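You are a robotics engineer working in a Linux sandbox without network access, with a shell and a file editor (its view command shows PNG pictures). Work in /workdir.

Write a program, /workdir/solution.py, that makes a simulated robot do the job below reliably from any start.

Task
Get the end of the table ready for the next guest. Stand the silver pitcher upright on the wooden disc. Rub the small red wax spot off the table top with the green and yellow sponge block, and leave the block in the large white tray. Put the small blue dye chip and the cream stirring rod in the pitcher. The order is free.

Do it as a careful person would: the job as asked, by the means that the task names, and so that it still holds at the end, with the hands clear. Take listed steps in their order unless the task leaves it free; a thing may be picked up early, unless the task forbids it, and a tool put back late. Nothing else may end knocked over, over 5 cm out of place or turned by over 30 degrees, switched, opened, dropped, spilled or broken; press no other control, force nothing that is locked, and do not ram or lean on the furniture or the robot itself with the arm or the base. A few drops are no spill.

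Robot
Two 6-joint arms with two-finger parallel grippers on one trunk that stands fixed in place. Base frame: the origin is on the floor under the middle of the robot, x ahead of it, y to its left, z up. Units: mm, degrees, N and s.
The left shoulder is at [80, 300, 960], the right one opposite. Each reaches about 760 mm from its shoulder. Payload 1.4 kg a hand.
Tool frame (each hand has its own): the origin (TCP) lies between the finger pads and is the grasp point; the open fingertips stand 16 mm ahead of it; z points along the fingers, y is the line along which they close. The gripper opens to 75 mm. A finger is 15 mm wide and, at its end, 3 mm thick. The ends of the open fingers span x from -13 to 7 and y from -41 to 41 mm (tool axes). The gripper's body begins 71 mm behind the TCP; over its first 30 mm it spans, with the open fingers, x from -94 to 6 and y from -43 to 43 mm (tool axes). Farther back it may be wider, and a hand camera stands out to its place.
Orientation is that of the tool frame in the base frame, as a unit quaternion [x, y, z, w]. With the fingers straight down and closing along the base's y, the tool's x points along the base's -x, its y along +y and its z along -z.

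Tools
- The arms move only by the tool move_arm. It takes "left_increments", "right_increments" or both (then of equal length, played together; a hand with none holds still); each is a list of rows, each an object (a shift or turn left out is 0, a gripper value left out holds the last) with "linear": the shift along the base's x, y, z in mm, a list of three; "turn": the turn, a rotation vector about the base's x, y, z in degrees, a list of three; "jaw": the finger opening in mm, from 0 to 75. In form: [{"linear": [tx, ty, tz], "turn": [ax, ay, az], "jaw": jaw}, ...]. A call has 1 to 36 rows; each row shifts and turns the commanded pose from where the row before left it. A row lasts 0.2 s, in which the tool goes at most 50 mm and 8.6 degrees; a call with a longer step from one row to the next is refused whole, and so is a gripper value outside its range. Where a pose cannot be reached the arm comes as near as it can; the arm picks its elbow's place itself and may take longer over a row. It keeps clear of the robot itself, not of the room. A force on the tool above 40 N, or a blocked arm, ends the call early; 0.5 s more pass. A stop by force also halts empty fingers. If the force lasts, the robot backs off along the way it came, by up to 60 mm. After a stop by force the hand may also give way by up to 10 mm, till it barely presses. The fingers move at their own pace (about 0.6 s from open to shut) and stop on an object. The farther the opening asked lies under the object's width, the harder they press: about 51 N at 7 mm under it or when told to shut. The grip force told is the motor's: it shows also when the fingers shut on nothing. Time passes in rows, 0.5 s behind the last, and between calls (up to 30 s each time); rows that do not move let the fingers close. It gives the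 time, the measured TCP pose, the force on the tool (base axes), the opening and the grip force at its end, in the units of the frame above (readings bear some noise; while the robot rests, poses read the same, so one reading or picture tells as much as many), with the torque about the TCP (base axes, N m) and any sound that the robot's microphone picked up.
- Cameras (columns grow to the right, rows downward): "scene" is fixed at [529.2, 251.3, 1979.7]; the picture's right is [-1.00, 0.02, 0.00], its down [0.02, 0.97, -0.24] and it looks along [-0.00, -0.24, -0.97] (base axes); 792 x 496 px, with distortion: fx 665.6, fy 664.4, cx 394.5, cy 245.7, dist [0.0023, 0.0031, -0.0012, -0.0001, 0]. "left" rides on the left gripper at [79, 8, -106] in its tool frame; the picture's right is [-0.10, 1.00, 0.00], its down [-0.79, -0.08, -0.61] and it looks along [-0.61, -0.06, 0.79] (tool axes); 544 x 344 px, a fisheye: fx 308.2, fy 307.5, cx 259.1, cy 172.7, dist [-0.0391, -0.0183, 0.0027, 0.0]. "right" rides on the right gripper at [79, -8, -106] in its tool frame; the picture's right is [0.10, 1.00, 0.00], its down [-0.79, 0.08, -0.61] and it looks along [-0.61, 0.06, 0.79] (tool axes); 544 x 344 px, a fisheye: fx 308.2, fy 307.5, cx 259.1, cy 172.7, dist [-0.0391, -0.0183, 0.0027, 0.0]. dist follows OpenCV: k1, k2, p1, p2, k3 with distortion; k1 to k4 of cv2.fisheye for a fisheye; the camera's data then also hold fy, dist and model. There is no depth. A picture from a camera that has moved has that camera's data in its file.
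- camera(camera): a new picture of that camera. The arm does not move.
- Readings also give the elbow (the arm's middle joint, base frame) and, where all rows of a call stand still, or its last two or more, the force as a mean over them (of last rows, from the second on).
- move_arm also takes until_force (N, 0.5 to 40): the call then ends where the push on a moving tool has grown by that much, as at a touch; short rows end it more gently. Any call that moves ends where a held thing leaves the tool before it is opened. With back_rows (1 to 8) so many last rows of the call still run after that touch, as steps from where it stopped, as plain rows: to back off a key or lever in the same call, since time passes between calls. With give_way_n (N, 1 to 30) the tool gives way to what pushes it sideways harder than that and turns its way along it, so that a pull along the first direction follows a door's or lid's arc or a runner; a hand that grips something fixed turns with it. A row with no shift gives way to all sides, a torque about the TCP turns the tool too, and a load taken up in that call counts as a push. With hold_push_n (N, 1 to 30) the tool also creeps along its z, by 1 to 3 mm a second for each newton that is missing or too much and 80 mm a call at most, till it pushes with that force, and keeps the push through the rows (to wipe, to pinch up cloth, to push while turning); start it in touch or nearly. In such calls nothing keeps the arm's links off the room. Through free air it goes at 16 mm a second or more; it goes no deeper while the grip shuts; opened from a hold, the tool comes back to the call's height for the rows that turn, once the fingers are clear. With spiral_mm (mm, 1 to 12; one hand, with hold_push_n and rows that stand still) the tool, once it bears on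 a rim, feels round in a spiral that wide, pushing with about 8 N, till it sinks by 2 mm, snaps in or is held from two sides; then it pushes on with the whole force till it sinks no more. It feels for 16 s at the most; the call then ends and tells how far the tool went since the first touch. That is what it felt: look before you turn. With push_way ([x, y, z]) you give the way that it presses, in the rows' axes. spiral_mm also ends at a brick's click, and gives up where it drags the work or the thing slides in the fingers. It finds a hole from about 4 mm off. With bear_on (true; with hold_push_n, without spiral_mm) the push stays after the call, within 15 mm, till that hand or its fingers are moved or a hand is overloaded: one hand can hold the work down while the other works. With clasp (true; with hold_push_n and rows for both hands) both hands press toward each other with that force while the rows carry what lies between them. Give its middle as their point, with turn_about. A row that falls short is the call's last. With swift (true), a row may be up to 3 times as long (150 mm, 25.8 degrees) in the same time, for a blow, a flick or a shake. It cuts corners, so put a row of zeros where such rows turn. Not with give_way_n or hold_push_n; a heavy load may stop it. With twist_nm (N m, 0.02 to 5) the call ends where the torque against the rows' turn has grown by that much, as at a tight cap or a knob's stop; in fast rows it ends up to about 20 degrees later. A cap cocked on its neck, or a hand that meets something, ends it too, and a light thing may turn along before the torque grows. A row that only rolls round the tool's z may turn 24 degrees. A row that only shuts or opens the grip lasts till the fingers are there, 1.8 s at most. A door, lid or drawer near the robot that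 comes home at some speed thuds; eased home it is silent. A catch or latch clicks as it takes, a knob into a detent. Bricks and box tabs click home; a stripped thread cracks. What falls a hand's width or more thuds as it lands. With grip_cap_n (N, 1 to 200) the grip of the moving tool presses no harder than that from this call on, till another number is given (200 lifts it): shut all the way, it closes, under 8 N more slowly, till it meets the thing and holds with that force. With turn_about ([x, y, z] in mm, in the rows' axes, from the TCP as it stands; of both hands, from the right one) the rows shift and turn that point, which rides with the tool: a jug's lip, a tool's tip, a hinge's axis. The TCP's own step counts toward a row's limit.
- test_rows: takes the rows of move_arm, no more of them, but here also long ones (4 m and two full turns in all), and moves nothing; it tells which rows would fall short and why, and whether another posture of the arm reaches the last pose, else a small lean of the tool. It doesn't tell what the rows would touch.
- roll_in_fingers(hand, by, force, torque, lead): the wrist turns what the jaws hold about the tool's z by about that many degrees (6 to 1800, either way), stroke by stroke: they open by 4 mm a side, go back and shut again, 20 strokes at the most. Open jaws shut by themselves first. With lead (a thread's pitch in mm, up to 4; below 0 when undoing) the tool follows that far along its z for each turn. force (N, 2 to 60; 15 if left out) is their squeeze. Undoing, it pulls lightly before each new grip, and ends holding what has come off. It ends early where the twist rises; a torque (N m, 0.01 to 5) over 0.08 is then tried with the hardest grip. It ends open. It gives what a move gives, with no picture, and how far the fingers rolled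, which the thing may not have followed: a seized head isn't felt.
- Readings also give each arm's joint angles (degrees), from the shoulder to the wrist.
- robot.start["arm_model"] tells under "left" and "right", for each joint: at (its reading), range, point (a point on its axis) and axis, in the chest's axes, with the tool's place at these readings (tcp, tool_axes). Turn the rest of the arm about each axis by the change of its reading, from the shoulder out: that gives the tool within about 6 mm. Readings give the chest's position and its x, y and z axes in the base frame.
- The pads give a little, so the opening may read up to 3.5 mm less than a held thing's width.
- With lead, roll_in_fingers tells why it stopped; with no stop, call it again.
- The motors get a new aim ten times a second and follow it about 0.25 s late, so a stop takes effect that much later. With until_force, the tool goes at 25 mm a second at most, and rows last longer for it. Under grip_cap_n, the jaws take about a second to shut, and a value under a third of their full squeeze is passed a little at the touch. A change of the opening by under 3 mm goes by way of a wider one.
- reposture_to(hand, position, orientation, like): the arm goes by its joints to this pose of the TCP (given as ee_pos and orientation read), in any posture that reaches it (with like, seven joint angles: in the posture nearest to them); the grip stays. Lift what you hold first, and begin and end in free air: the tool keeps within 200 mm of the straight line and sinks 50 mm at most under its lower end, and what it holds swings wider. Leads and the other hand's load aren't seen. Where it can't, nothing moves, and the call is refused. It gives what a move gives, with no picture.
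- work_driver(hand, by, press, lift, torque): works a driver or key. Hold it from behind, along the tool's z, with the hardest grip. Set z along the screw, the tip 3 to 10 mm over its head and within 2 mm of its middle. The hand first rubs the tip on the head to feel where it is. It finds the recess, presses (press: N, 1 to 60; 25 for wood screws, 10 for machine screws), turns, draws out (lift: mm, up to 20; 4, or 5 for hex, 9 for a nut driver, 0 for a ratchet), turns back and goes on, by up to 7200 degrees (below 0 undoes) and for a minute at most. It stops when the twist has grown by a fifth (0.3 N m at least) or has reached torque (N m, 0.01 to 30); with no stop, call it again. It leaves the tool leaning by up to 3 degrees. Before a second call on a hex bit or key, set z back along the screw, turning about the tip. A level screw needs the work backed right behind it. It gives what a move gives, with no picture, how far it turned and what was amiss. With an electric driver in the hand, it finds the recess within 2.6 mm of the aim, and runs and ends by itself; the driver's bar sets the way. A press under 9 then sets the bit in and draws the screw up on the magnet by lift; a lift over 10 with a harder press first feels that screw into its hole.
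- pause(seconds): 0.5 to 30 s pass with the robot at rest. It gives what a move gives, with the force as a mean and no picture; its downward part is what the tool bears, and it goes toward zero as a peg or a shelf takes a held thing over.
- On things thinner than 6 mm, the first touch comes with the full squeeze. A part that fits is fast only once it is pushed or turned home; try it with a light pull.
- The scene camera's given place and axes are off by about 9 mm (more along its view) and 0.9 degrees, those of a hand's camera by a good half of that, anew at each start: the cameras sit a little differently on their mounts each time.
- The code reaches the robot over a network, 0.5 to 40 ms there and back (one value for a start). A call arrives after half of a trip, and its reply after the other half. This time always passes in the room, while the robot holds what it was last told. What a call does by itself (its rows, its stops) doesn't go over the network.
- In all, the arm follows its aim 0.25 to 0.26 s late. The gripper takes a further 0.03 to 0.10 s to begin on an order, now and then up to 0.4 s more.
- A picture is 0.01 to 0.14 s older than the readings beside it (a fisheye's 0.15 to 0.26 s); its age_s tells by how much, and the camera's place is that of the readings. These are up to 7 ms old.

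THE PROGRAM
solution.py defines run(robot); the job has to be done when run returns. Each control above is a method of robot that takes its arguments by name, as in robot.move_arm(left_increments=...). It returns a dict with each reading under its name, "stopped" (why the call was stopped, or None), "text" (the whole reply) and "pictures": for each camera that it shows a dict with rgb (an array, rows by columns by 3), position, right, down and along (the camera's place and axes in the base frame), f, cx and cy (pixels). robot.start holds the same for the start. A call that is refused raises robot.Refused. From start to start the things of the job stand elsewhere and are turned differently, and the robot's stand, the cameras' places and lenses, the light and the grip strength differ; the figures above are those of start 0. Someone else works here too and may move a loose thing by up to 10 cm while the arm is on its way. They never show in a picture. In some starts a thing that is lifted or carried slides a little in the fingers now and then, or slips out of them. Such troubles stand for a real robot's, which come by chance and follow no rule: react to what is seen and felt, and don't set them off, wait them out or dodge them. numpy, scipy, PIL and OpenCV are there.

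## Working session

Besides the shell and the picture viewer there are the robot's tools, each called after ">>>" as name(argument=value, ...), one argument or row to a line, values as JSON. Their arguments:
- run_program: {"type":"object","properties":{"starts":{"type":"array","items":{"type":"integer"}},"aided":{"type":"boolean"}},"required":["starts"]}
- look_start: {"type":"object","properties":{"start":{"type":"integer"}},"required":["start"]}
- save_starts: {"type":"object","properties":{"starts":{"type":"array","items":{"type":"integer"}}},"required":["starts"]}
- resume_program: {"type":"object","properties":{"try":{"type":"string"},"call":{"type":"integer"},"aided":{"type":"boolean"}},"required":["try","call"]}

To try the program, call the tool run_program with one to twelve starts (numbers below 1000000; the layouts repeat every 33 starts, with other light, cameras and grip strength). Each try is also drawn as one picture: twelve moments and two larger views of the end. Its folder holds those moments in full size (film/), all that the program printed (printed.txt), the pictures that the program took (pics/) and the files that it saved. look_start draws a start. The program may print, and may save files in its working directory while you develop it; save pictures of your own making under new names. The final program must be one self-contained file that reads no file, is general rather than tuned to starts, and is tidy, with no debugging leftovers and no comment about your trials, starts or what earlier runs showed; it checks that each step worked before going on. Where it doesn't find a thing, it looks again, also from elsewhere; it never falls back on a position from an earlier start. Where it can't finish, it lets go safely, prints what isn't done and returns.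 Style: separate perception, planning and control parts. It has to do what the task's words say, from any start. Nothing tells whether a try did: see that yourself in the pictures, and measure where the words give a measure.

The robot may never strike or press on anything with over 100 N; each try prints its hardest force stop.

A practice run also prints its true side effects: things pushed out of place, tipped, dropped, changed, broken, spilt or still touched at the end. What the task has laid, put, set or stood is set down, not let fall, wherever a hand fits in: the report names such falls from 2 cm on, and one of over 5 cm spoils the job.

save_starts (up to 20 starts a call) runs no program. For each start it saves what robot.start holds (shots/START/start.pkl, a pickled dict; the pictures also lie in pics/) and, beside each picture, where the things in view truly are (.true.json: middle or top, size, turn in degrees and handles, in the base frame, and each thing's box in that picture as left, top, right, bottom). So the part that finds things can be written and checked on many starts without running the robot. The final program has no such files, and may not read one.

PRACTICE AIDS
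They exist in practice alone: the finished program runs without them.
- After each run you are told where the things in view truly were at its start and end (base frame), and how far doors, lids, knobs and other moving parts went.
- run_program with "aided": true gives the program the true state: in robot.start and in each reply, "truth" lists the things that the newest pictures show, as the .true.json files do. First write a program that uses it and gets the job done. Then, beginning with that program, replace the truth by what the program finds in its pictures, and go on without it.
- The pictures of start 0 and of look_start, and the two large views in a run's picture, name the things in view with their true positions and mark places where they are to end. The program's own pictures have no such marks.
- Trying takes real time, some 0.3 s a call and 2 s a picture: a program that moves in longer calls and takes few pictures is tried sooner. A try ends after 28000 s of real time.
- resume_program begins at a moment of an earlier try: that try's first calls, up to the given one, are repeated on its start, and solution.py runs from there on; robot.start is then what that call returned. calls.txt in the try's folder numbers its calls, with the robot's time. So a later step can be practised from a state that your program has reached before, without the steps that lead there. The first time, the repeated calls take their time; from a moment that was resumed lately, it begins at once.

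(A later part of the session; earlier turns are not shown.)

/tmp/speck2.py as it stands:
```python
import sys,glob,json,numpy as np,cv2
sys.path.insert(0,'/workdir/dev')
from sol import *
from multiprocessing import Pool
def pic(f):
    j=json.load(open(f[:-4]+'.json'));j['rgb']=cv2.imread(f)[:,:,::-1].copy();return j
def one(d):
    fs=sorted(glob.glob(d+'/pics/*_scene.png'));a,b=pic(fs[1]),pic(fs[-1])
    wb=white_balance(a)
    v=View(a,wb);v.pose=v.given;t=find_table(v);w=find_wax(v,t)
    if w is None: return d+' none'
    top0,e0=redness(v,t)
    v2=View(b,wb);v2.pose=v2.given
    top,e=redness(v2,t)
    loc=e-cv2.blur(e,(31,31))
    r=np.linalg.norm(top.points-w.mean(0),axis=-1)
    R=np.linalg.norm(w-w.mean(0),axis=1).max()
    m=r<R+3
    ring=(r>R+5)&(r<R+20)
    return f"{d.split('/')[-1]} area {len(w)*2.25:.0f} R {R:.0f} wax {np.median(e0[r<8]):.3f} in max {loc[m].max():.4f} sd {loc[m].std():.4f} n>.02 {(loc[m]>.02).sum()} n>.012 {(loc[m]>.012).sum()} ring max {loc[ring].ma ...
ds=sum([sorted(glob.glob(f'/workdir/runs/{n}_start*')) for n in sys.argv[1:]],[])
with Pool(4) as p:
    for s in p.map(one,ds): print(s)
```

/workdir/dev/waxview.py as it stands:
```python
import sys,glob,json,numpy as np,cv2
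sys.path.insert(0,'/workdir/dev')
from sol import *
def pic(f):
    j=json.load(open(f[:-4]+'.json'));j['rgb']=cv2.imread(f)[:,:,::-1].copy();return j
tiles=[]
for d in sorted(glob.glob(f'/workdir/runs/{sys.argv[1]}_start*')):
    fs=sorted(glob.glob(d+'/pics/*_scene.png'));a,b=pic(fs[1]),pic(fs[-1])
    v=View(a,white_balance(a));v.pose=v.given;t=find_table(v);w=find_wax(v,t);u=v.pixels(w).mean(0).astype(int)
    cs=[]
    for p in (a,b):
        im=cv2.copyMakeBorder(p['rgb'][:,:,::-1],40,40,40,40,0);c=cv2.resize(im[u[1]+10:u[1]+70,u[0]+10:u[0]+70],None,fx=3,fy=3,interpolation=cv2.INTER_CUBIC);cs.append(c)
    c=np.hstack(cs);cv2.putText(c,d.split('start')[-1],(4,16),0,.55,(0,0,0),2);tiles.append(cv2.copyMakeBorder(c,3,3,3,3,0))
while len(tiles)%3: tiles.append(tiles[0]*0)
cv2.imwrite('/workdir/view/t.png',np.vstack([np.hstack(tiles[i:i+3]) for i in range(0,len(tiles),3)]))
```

View /workdir/view/t.png

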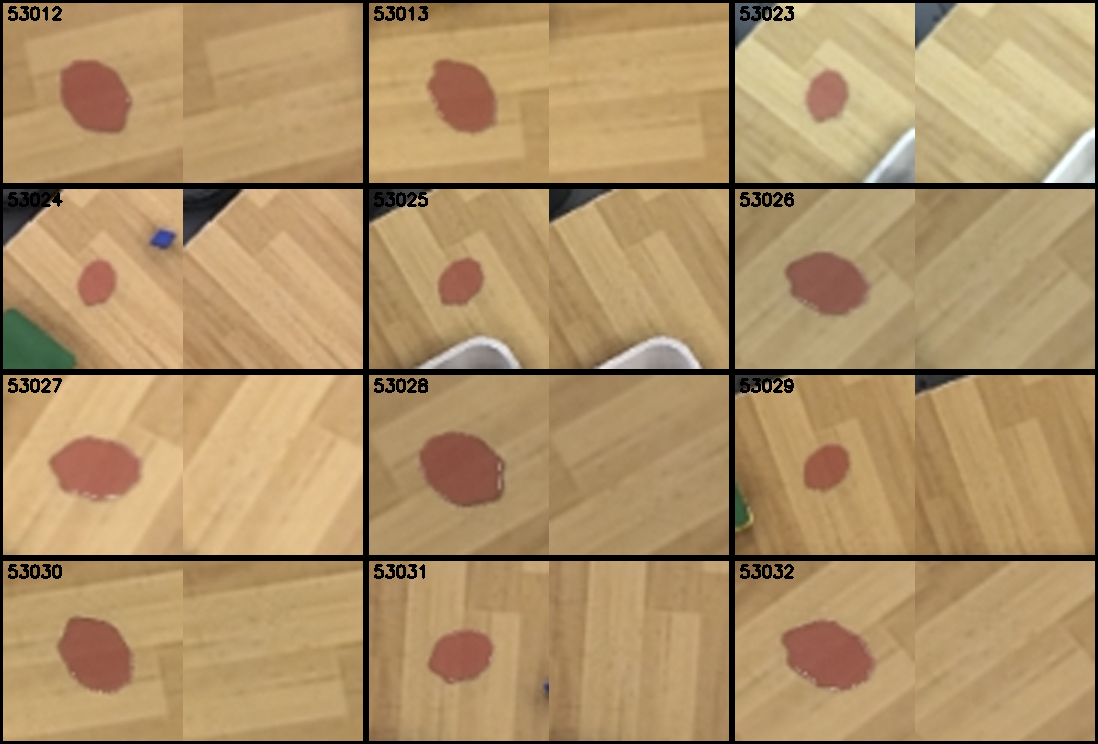

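View /workdir/view/a.png

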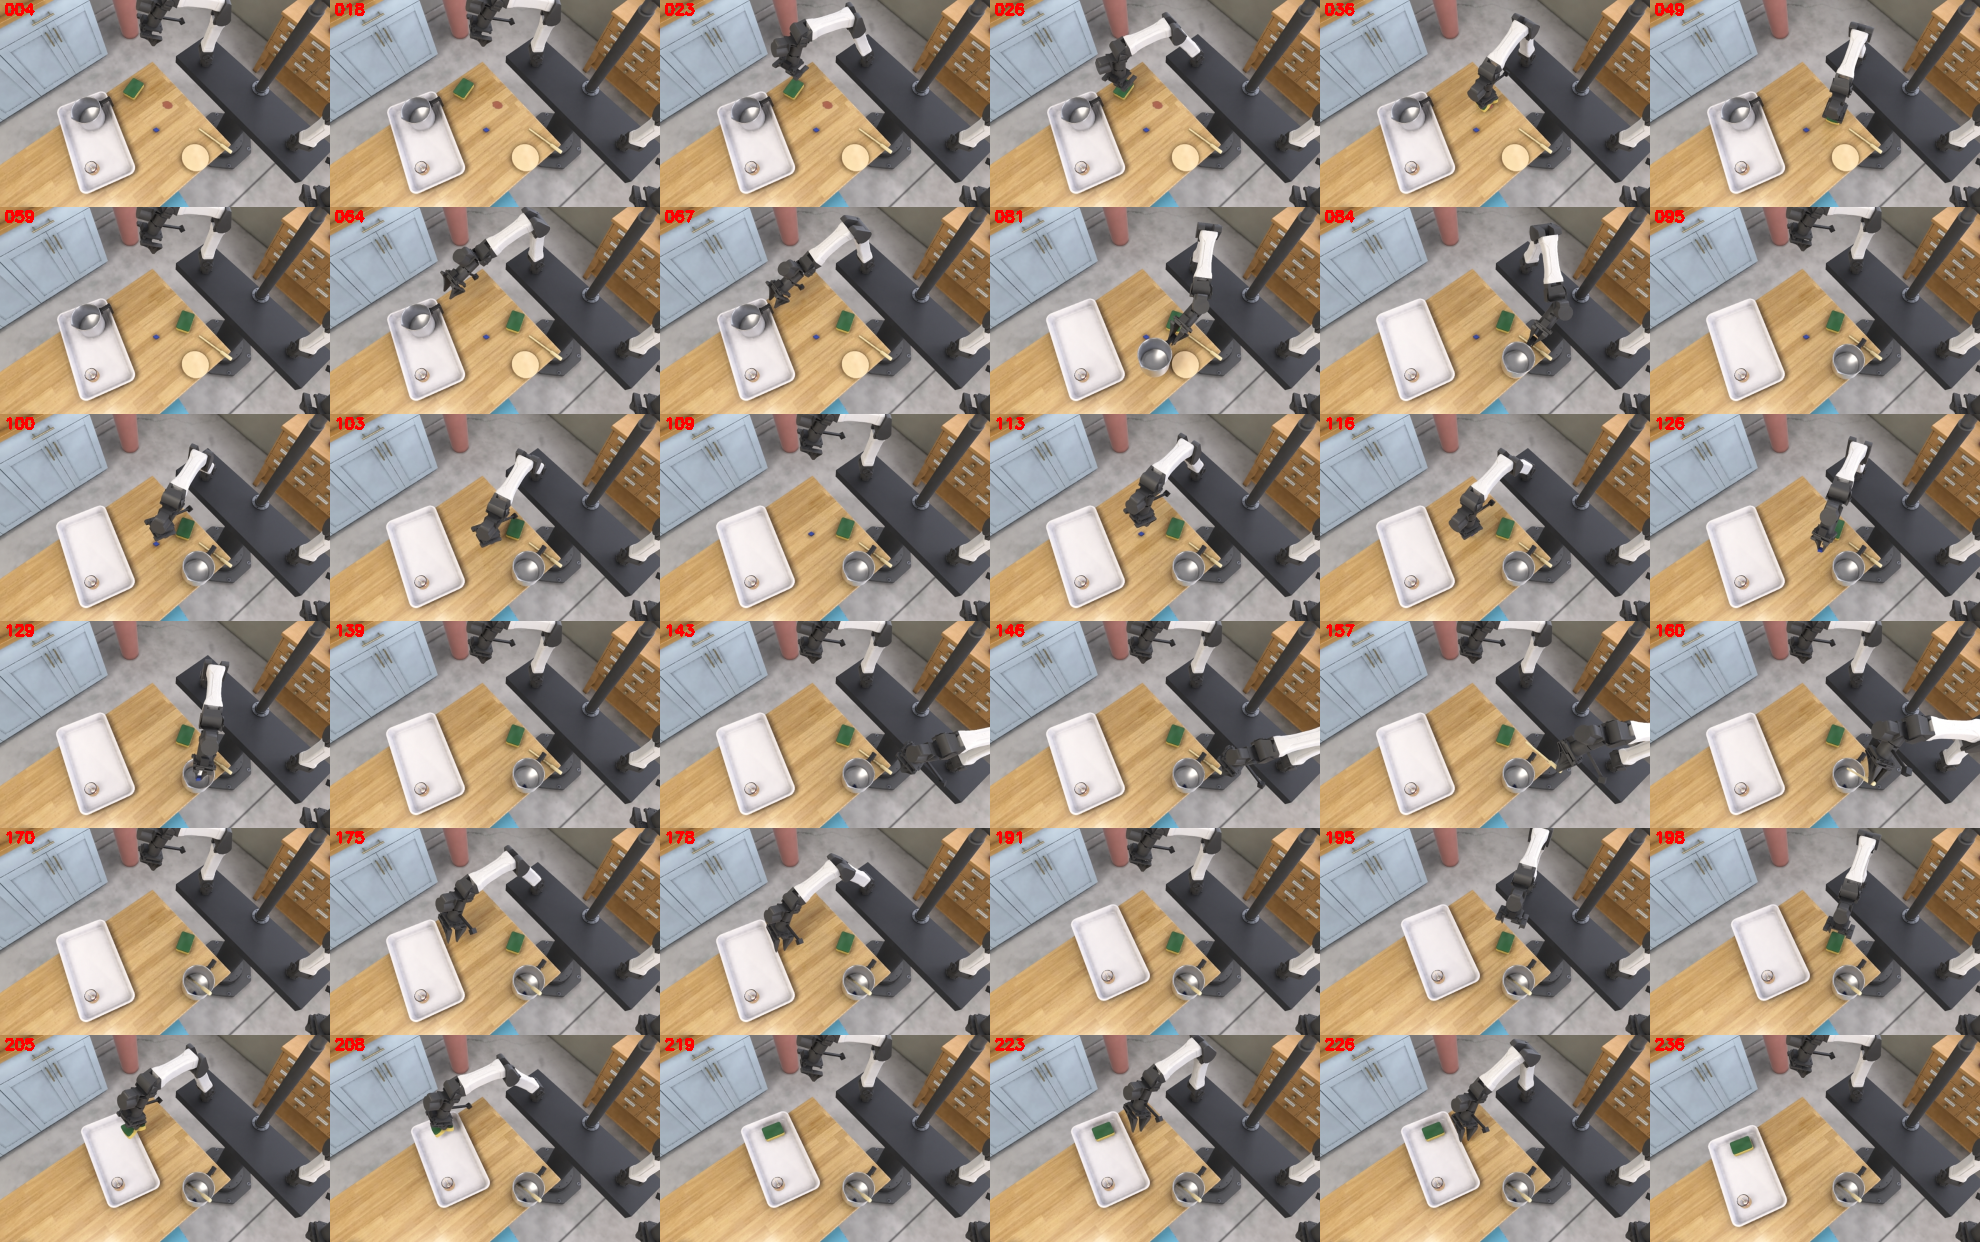

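View /workdir/view/b.png

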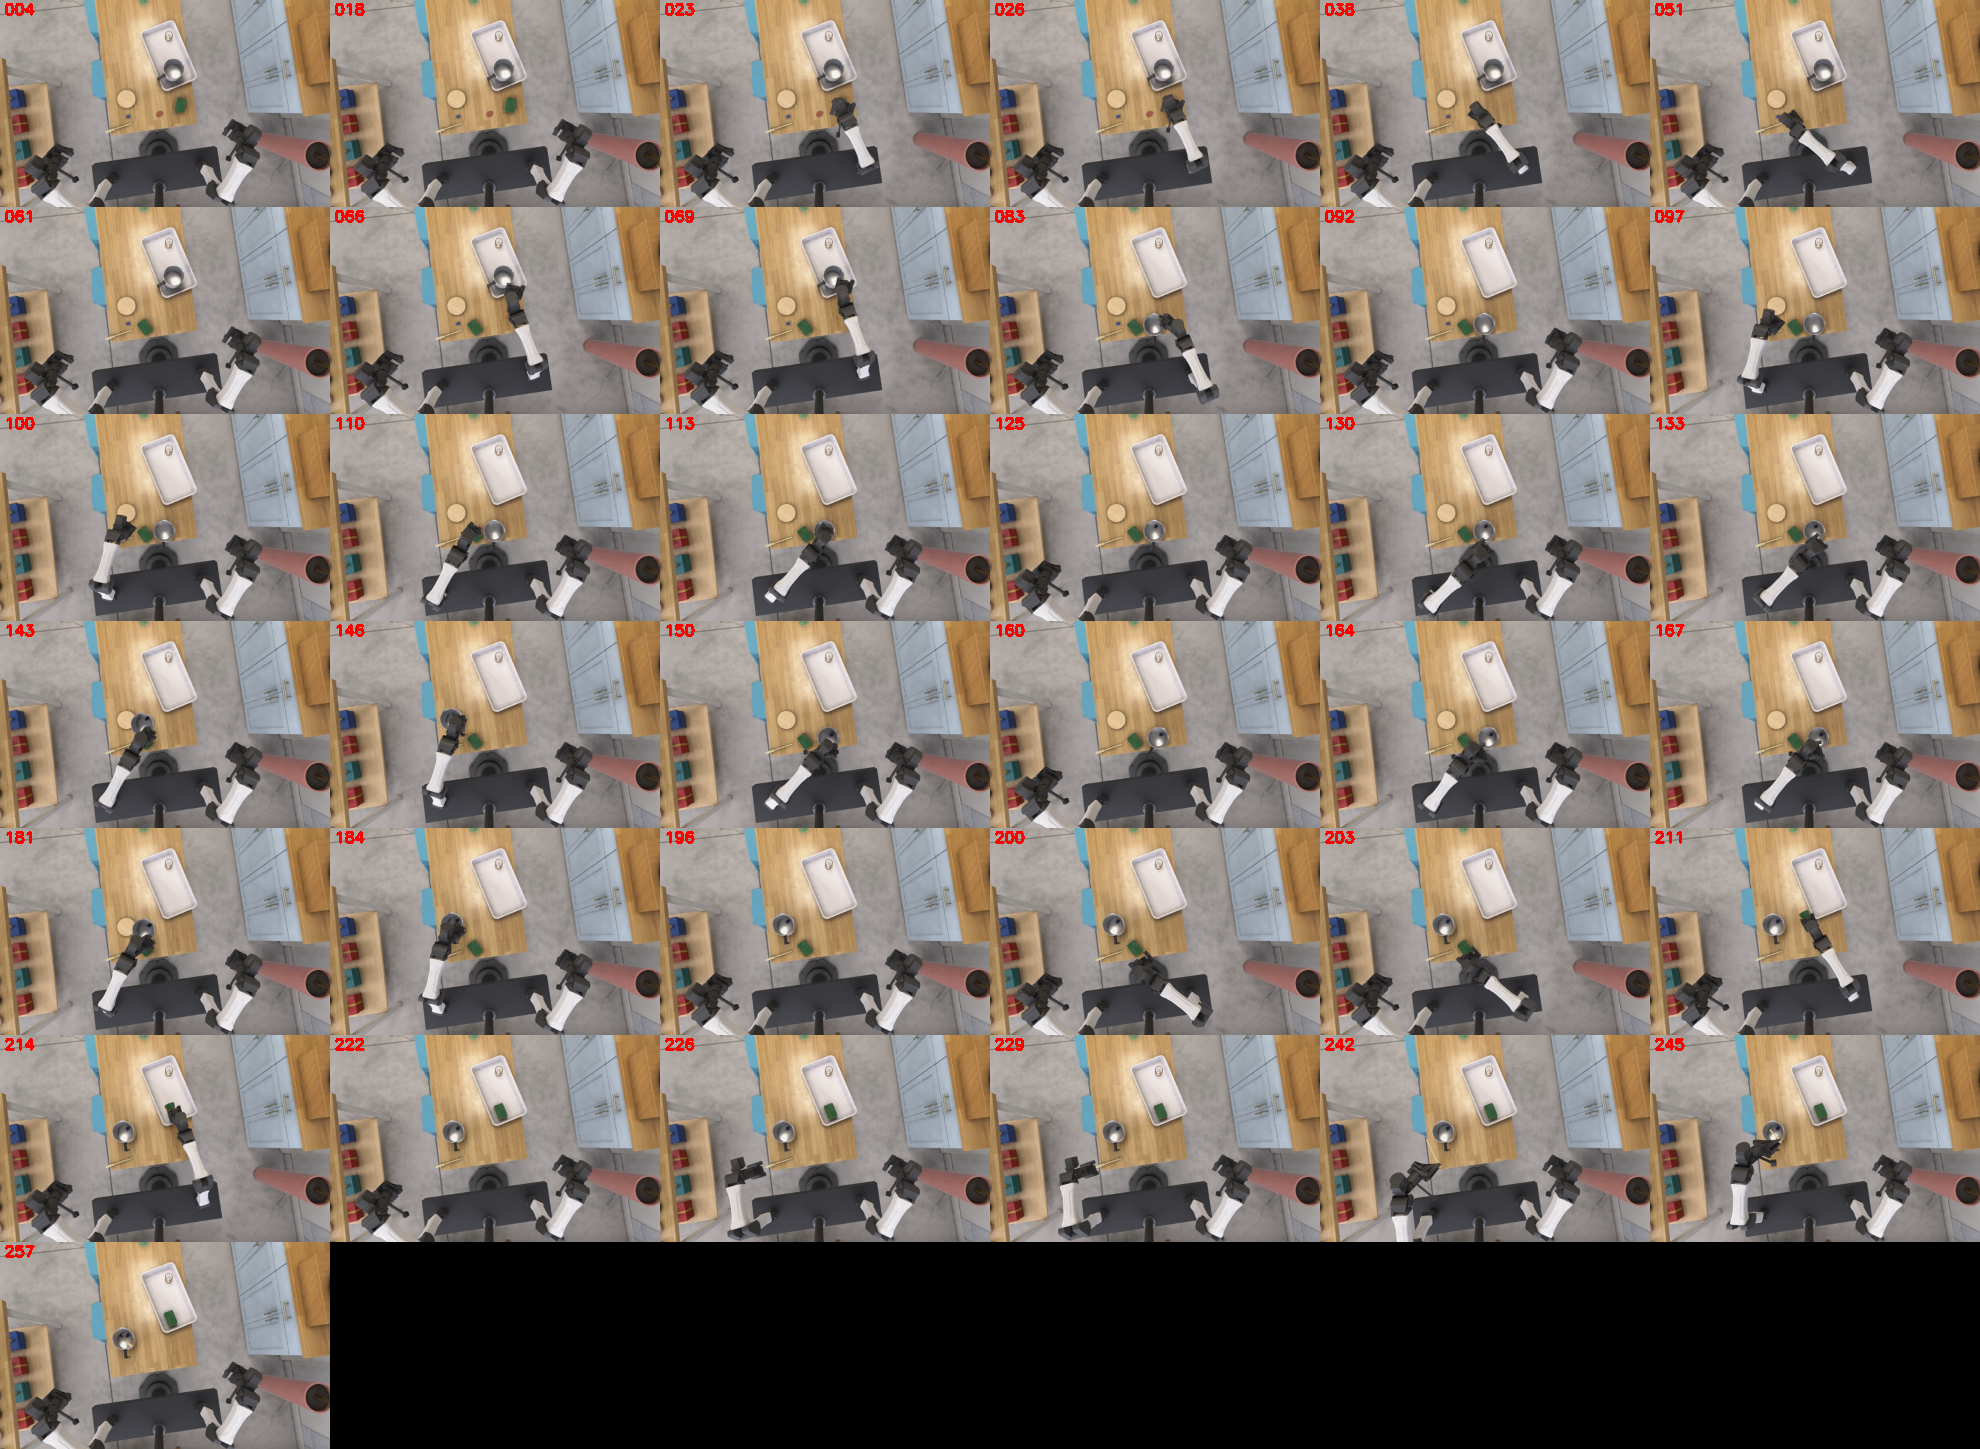

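View /workdir/view/c.png

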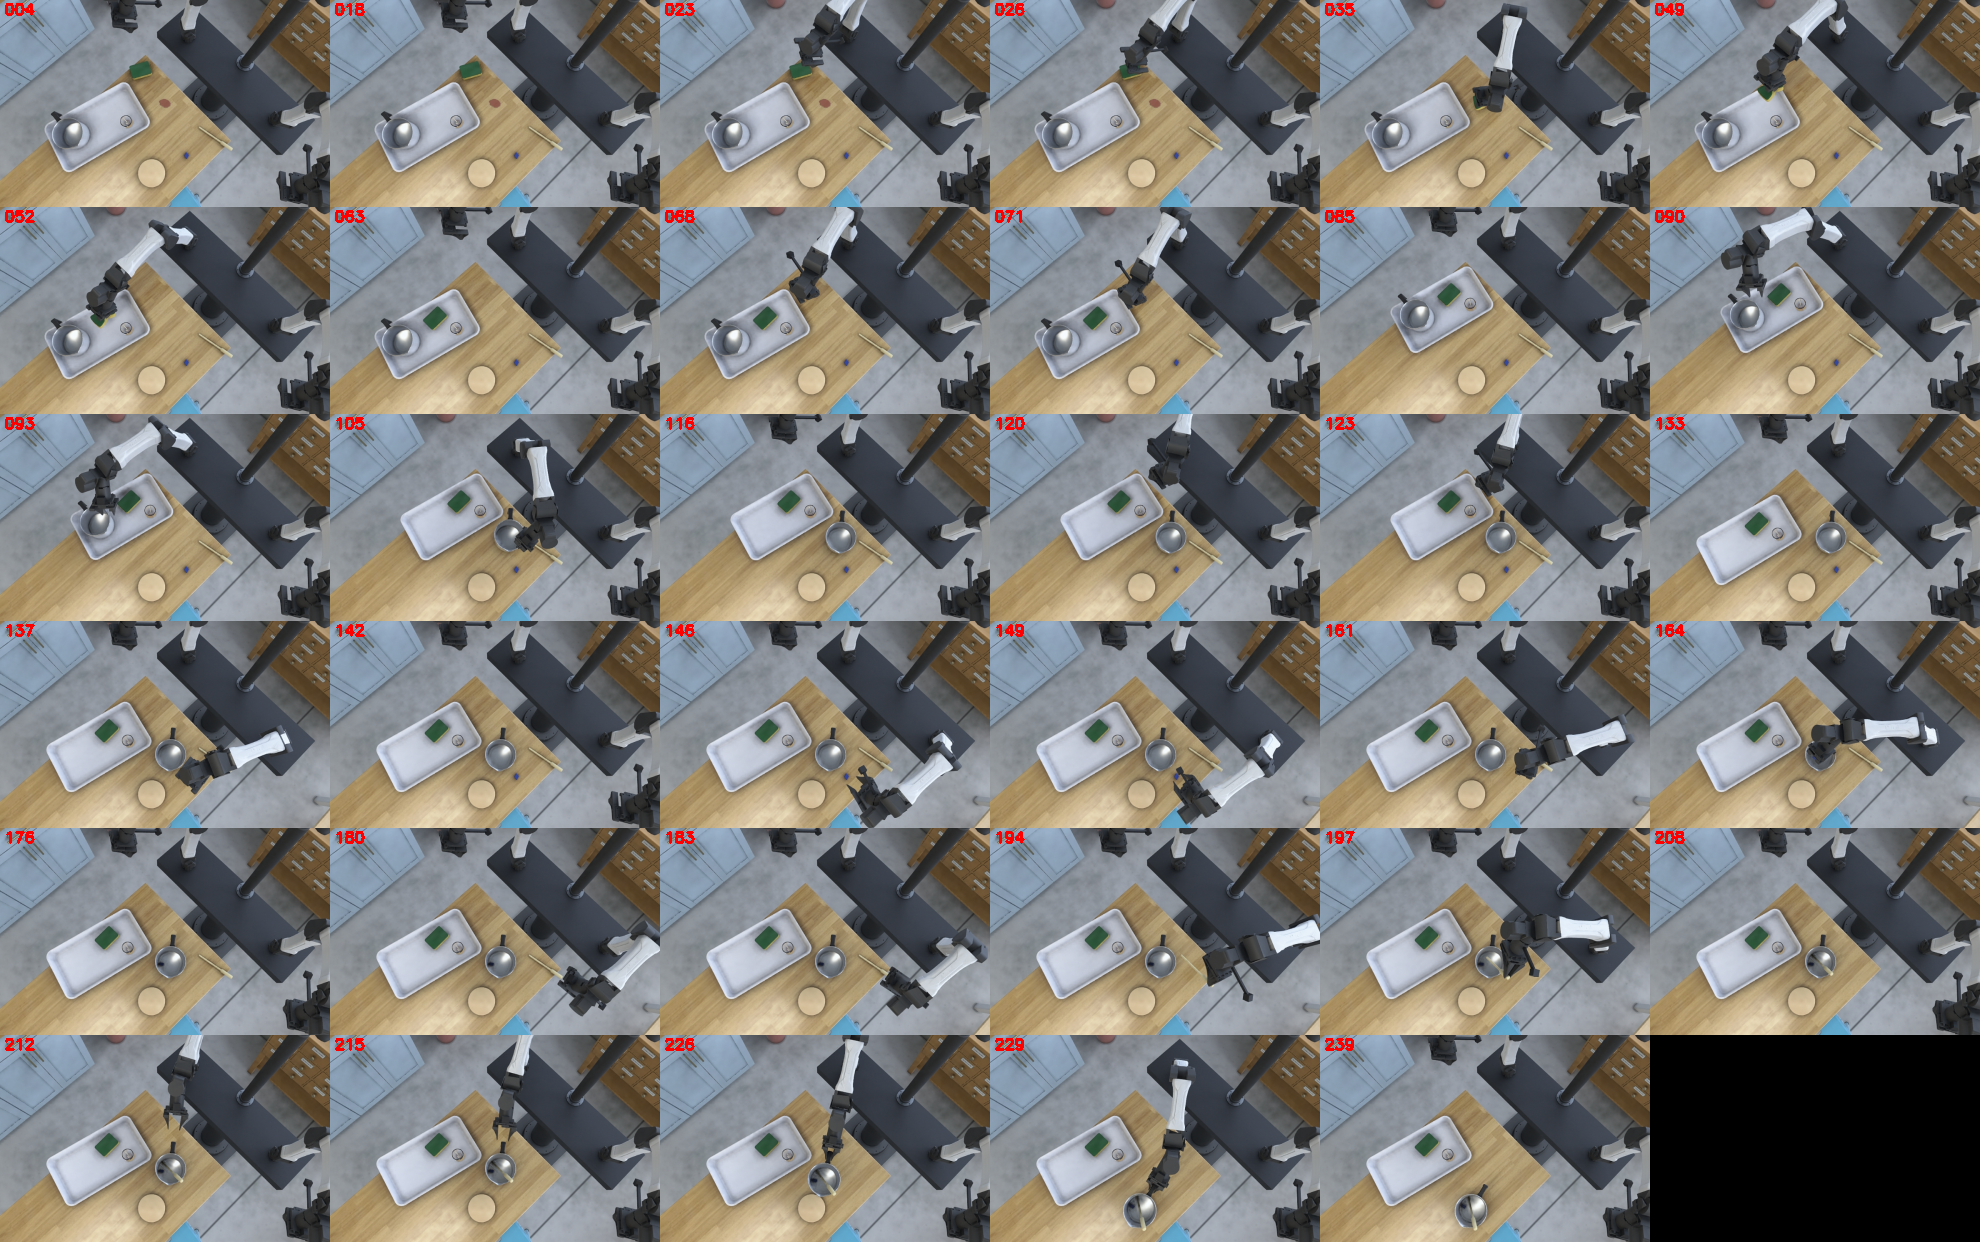

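>>> run_program(
  starts=[53014,53015,53016,53017,53018,53019,53020,53021,53022],
)

```text
start 53014: the program ran to its end; ended at 374 s after 199 calls; force stops 0; side effects: none; picture: runs/048_start53014/film.png
truly, at the start (base frame, mm): pouring pitcher middle [627.0, -497.0, 960.0], turned -127.0 degrees; large wooden lid middle [677.0, -111.0, 907.0], turned 41.0 degrees; sponge middle [340.0, -194.0, 916.0]; work tray middle [581.0, -385.0, 920.0], turned -137.0 degrees; dye chip middle [637.0, 28.0, 906.0], turned 69.0 degrees; stirring rod middle [640.0, 149.0, 907.0], turned 135.0 degrees; extra long wick middle [536.0, -263.0, 968.0], turned -137.0 degrees; votive jar middle [536.0, -263.0, 929.0], turned -137.0 degrees
truly, at the end (base frame, mm): pouring pitcher middle [652.0, -100.0, 970.0], turned 160.0 degrees; large wooden lid middle [677.0, -111.0, 907.0], turned 41.0 degrees; sponge middle [523.0, -380.0, 920.0]; work tray middle [582.0, -384.0, 920.0], turned -137.0 degrees; dye chip middle [665.0, -127.0, 924.0], turned 13.0 degrees; stirring rod middle [678.0, -119.0, 984.0], turned -47.0 degrees; extra long wick middle [536.0, -263.0, 968.0], turned -137.0 degrees; votive jar middle [536.0, -263.0, 929.0], turned -137.0 degrees
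The job is done.

start 53015: the program ran to its end; ended at 387 s after 195 calls; force stops 0; side effects: none; picture: runs/048_start53015/film.png
truly, at the start (base frame, mm): pouring pitcher middle [791.0, 14.0, 960.0], turned 3.0 degrees; large wooden lid middle [582.0, 212.0, 907.0], turned 10.0 degrees; sponge middle [371.0, -182.0, 916.0]; work tray middle [735.0, -94.0, 920.0], turned -7.0 degrees; dye chip middle [468.0, 173.0, 906.0], turned 31.0 degrees; stirring rod middle [347.0, 257.0, 907.0], turned 180.0 degrees; votive jar middle [672.0, -207.0, 929.0], turned -7.0 degrees; extra long wick middle [672.0, -207.0, 968.0], turned -7.0 degrees
truly, at the end (base frame, mm): pouring pitcher middle [610.0, 211.0, 970.0], turned -2.0 degrees; large wooden lid middle [582.0, 212.0, 907.0], turned 10.0 degrees; sponge middle [683.0, -108.0, 920.0]; work tray middle [725.0, -99.0, 920.0], turned -8.0 degrees; dye chip middle [611.0, 182.0, 927.0], turned 103.0 degrees; stirring rod middle [583.0, 220.0, 984.0], turned 36.0 degrees
The job is done.

start 53016: the program ran to its end; ended at 477 s after 245 calls; force stops 0; side effects: none; picture: runs/048_start53016/film.png
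truly, at the start (base frame, mm): pouring pitcher middle [740.0, -478.0, 960.0], turned -109.0 degrees; large wooden lid middle [795.0, -71.0, 907.0], turned 26.0 degrees; sponge middle [356.0, -177.0, 916.0]; work tray middle [661.0, -385.0, 920.0], turned -119.0 degrees; dye chip middle [525.0, -14.0, 906.0], turned 3.0 degrees; stirring rod middle [640.0, 149.0, 907.0], turned 135.0 degrees; votive jar middle [580.0, -283.0, 929.0], turned -119.0 degrees; extra long wick middle [580.0, -283.0, 968.0], turned -119.0 degrees
truly, at the end (base frame, mm): pouring pitcher middle [764.0, -75.0, 970.0], turned -168.0 degrees; large wooden lid middle [795.0, -71.0, 907.0], turned 26.0 degrees; sponge middle [592.0, -402.0, 920.0]; work tray middle [649.0, -388.0, 920.0], turned -120.0 degrees; dye chip middle [793.0, -90.0, 924.0], turned -51.0 degrees; stirring rod middle [797.0, -62.0, 984.0], turned 12.0 degrees; extra long wick middle [570.0, -284.0, 968.0], turned -120.0 degrees; votive jar middle [570.0, -284.0, 929.0], turned -120.0 degrees
The job is done.

start 53017: the program ran to its end; ended at 411 s after 205 calls; force stops 0; side effects: none; picture: runs/048_start53017/film.png
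truly, at the start (base frame, mm): pouring pitcher middle [666.0, -197.0, 960.0], turned 100.0 degrees; large wooden lid middle [687.0, 99.0, 907.0], turned 44.0 degrees; sponge middle [478.0, -291.0, 916.0]; work tray middle [780.0, -240.0, 920.0], turned 90.0 degrees; dye chip middle [622.0, -17.0, 906.0], turned 86.0 degrees; stirring rod middle [447.0, 157.0, 907.0], turned 180.0 degrees
truly, at the end (base frame, mm): pouring pitcher middle [669.0, 119.0, 970.0], turned 123.0 degrees; large wooden lid middle [687.0, 99.0, 907.0], turned 44.0 degrees; sponge middle [663.0, -281.0, 920.0]; work tray middle [780.0, -240.0, 920.0], turned 90.0 degrees; dye chip middle [696.0, 114.0, 924.0], turned 88.0 degrees; stirring rod middle [676.0, 93.0, 984.0], turned -66.0 degrees
The job is done.

start 53018: the program ran to its end; ended at 356 s after 182 calls; force stops 0; side effects: none; picture: runs/048_start53018/film.png
truly, at the start (base frame, mm): pouring pitcher middle [686.0, -474.0, 960.0], turned -135.0 degrees; large wooden lid middle [801.0, -87.0, 907.0], turned 133.0 degrees; sponge middle [351.0, -222.0, 916.0]; work tray middle [657.0, -356.0, 920.0], turned -145.0 degrees; dye chip middle [598.0, -35.0, 906.0], turned -142.0 degrees; stirring rod middle [640.0, 149.0, 907.0], turned 135.0 degrees; votive jar middle [630.0, -229.0, 929.0], turned -145.0 degrees; extra long wick middle [630.0, -228.0, 968.0], turned -145.0 degrees
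truly, at the end (base frame, mm): pouring pitcher middle [777.0, -90.0, 970.0], turned -177.0 degrees; large wooden lid middle [801.0, -87.0, 907.0], turned 133.0 degrees; sponge middle [592.0, -332.0, 920.0]; work tray middle [658.0, -355.0, 920.0], turned -145.0 degrees; dye chip middle [821.0, -80.0, 924.0], turned -115.0 degrees; stirring rod middle [808.0, -96.0, 984.0], turned -32.0 degrees; extra long wick middle [631.0, -228.0, 968.0], turned -145.0 degrees; votive jar middle [631.0, -228.0, 929.0], turned -145.0 degrees
The job is done.

start 53019: the program ran to its end; ended at 405 s after 196 calls; force stops 0; side effects: none; picture: runs/048_start53019/film.png
truly, at the start (base frame, mm): pouring pitcher middle [698.0, -118.0, 960.0], turned 111.0 degrees; large wooden lid middle [669.0, 99.0, 907.0], turned 91.0 degrees; sponge middle [501.0, -173.0, 916.0]; work tray middle [818.0, -138.0, 920.0], turned 101.0 degrees; dye chip middle [521.0, 114.0, 906.0], turned 73.0 degrees; stirring rod middle [447.0, 257.0, 907.0], turned 180.0 degrees
truly, at the end (base frame, mm): pouring pitcher middle [658.0, 123.0, 970.0], turned 120.0 degrees; large wooden lid middle [669.0, 99.0, 907.0], turned 91.0 degrees; sponge middle [693.0, -182.0, 920.0]; work tray middle [818.0, -138.0, 920.0], turned 101.0 degrees; dye chip middle [672.0, 76.0, 924.0], turned 57.0 degrees; stirring rod middle [663.0, 104.0, 984.0], turned -111.0 degrees
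The job is done.

start 53020: the program ran to its end; ended at 392 s after 205 calls; force stops 0; side effects: none; picture: runs/048_start53020/film.png
truly, at the start (base frame, mm): pouring pitcher middle [616.0, -197.0, 960.0], turned 100.0 degrees; large wooden lid middle [707.0, 3.0, 907.0], turned -118.0 degrees; sponge middle [439.0, -293.0, 916.0]; work tray middle [730.0, -240.0, 920.0], turned 90.0 degrees; dye chip middle [527.0, 4.0, 906.0], turned -3.0 degrees; stirring rod middle [397.0, 157.0, 907.0], turned 180.0 degrees
truly, at the end (base frame, mm): pouring pitcher middle [694.0, 25.0, 970.0], turned 122.0 degrees; large wooden lid middle [707.0, 3.0, 907.0], turned -118.0 degrees; sponge middle [610.0, -261.0, 920.0]; work tray middle [730.0, -241.0, 920.0], turned 90.0 degrees; dye chip middle [715.0, 9.0, 924.0], turned 31.0 degrees; stirring rod middle [717.0, 9.0, 984.0], turned 27.0 degrees
The job is done.

start 53021: the program ran to its end; ended at 371 s after 191 calls; force stops 0; side effects: none; picture: runs/048_start53021/film.png
truly, at the start (base frame, mm): pouring pitcher middle [654.0, -148.0, 960.0], turned 79.0 degrees; large wooden lid middle [639.0, 133.0, 907.0], turned 54.0 degrees; sponge middle [412.0, -267.0, 916.0]; work tray middle [745.0, -229.0, 920.0], turned 69.0 degrees; dye chip middle [465.0, 38.0, 906.0], turned 103.0 degrees; stirring rod middle [347.0, 157.0, 907.0], turned 180.0 degrees
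truly, at the end (base frame, mm): pouring pitcher middle [623.0, 156.0, 970.0], turned 123.0 degrees; large wooden lid middle [639.0, 133.0, 907.0], turned 54.0 degrees; sponge middle [625.0, -206.0, 920.0]; work tray middle [745.0, -229.0, 920.0], turned 69.0 degrees; dye chip middle [642.0, 142.0, 924.0], turned 120.0 degrees; stirring rod middle [630.0, 133.0, 984.0], turned 64.0 degrees
The job is done.

start 53022: the program ran to its end; ended at 346 s after 177 calls; force stops 0; side effects: none; picture: runs/048_start53022/film.png
truly, at the start (base frame, mm): pouring pitcher middle [630.0, -510.0, 960.0], turned -123.0 degrees; large wooden lid middle [778.0, -38.0, 907.0], turned 3.0 degrees; sponge middle [371.0, -228.0, 916.0]; work tray middle [576.0, -401.0, 920.0], turned -133.0 degrees; dye chip middle [600.0, -88.0, 906.0], turned -160.0 degrees; stirring rod middle [640.0, 149.0, 907.0], turned 135.0 degrees; extra long wick middle [523.0, -282.0, 968.0], turned -133.0 degrees; votive jar middle [523.0, -282.0, 929.0], turned -133.0 degrees
truly, at the end (base frame, mm): pouring pitcher middle [753.0, -48.0, 970.0], turned -162.0 degrees; large wooden lid middle [778.0, -38.0, 907.0], turned 2.0 degrees; sponge middle [517.0, -402.0, 920.0]; work tray middle [579.0, -400.0, 920.0], turned -133.0 degrees; dye chip middle [780.0, -37.0, 924.0], turned -122.0 degrees; stirring rod middle [771.0, -37.0, 984.0], turned -113.0 degrees; extra long wick middle [524.0, -282.0, 968.0], turned -133.0 degrees; votive jar middle [524.0, -282.0, 929.0], turned -133.0 degrees
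The job is done.
```

```bash
cd /workdir; python3 dev/waxview.py 048; python3 /tmp/speck2.py 048; cmp solution.py runs/048_start53022/solution.py && cmp solution.py runs/046_start53000/solution.py && echo "same file in all 33"; grep -nE "open\(|pickle|imwrite|truth|import os|import sys" solution.py; grep -n "print(" solution.py; cat runs/04[678]_start*/printed.txt | sed 's/done\./done.\n/g' | sort | uniq -c
```

```text
048_start53014 area 1424 R 27 wax 0.076 in max 0.0034 sd 0.0012 n>.02 0 n>.012 0 ring max 0.0028
048_start53015 area 1384 R 25 wax 0.082 in max 0.0037 sd 0.0015 n>.02 0 n>.012 0 ring max 0.0036
048_start53016 area 1300 R 25 wax 0.076 in max 0.0030 sd 0.0013 n>.02 0 n>.012 0 ring max 0.0018
048_start53017 area 1352 R 26 wax 0.078 in max 0.0038 sd 0.0013 n>.02 0 n>.012 0 ring max 0.0030
048_start53018 area 1336 R 25 wax 0.078 in max 0.0046 sd 0.0017 n>.02 0 n>.012 0 ring max 0.0054
048_start53019 area 1467 R 26 wax 0.080 in max 0.0035 sd 0.0013 n>.02 0 n>.012 0 ring max 0.0032
048_start53020 area 1332 R 25 wax 0.083 in max 0.0034 sd 0.0012 n>.02 0 n>.012 0 ring max 0.0033
048_start53021 area 1278 R 24 wax 0.076 in max 0.0032 sd 0.0012 n>.02 0 n>.012 0 ring max 0.0030
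048_start53022 area 1384 R 25 wax 0.080 in max 0.0030 sd 0.0011 n>.02 0 n>.012 0 ring max 0.0029
same file in all 33
2579:        print(f"In {doing}: {trouble}.")
2623:            print(f"With the {step.thing}: {trouble}.")
2959:    print("Not done: " + "; ".join(undone) + "." if undone else "The job is done.")
     33 
      1 In setting the rod down: no place for it is in reach.
     33 The job is done.
      1 With the chip: the chip has been moved.
      1 With the chip: the pitcher has been moved.
      1 With the pitcher: the disc does not show in its place.
      1 With the rod: the pitcher does not show in its place.
```

View /workdir/view/t.png

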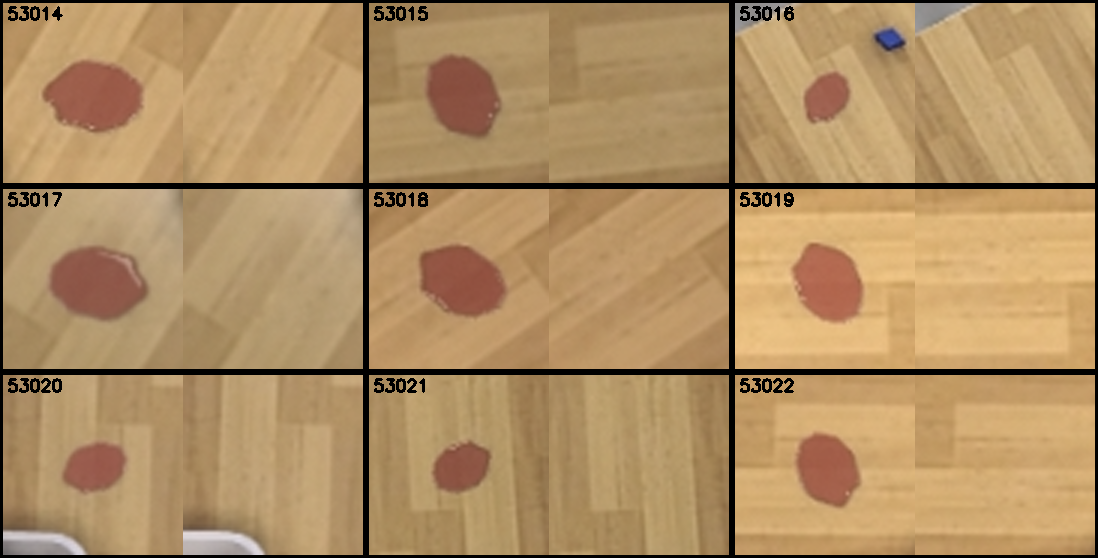

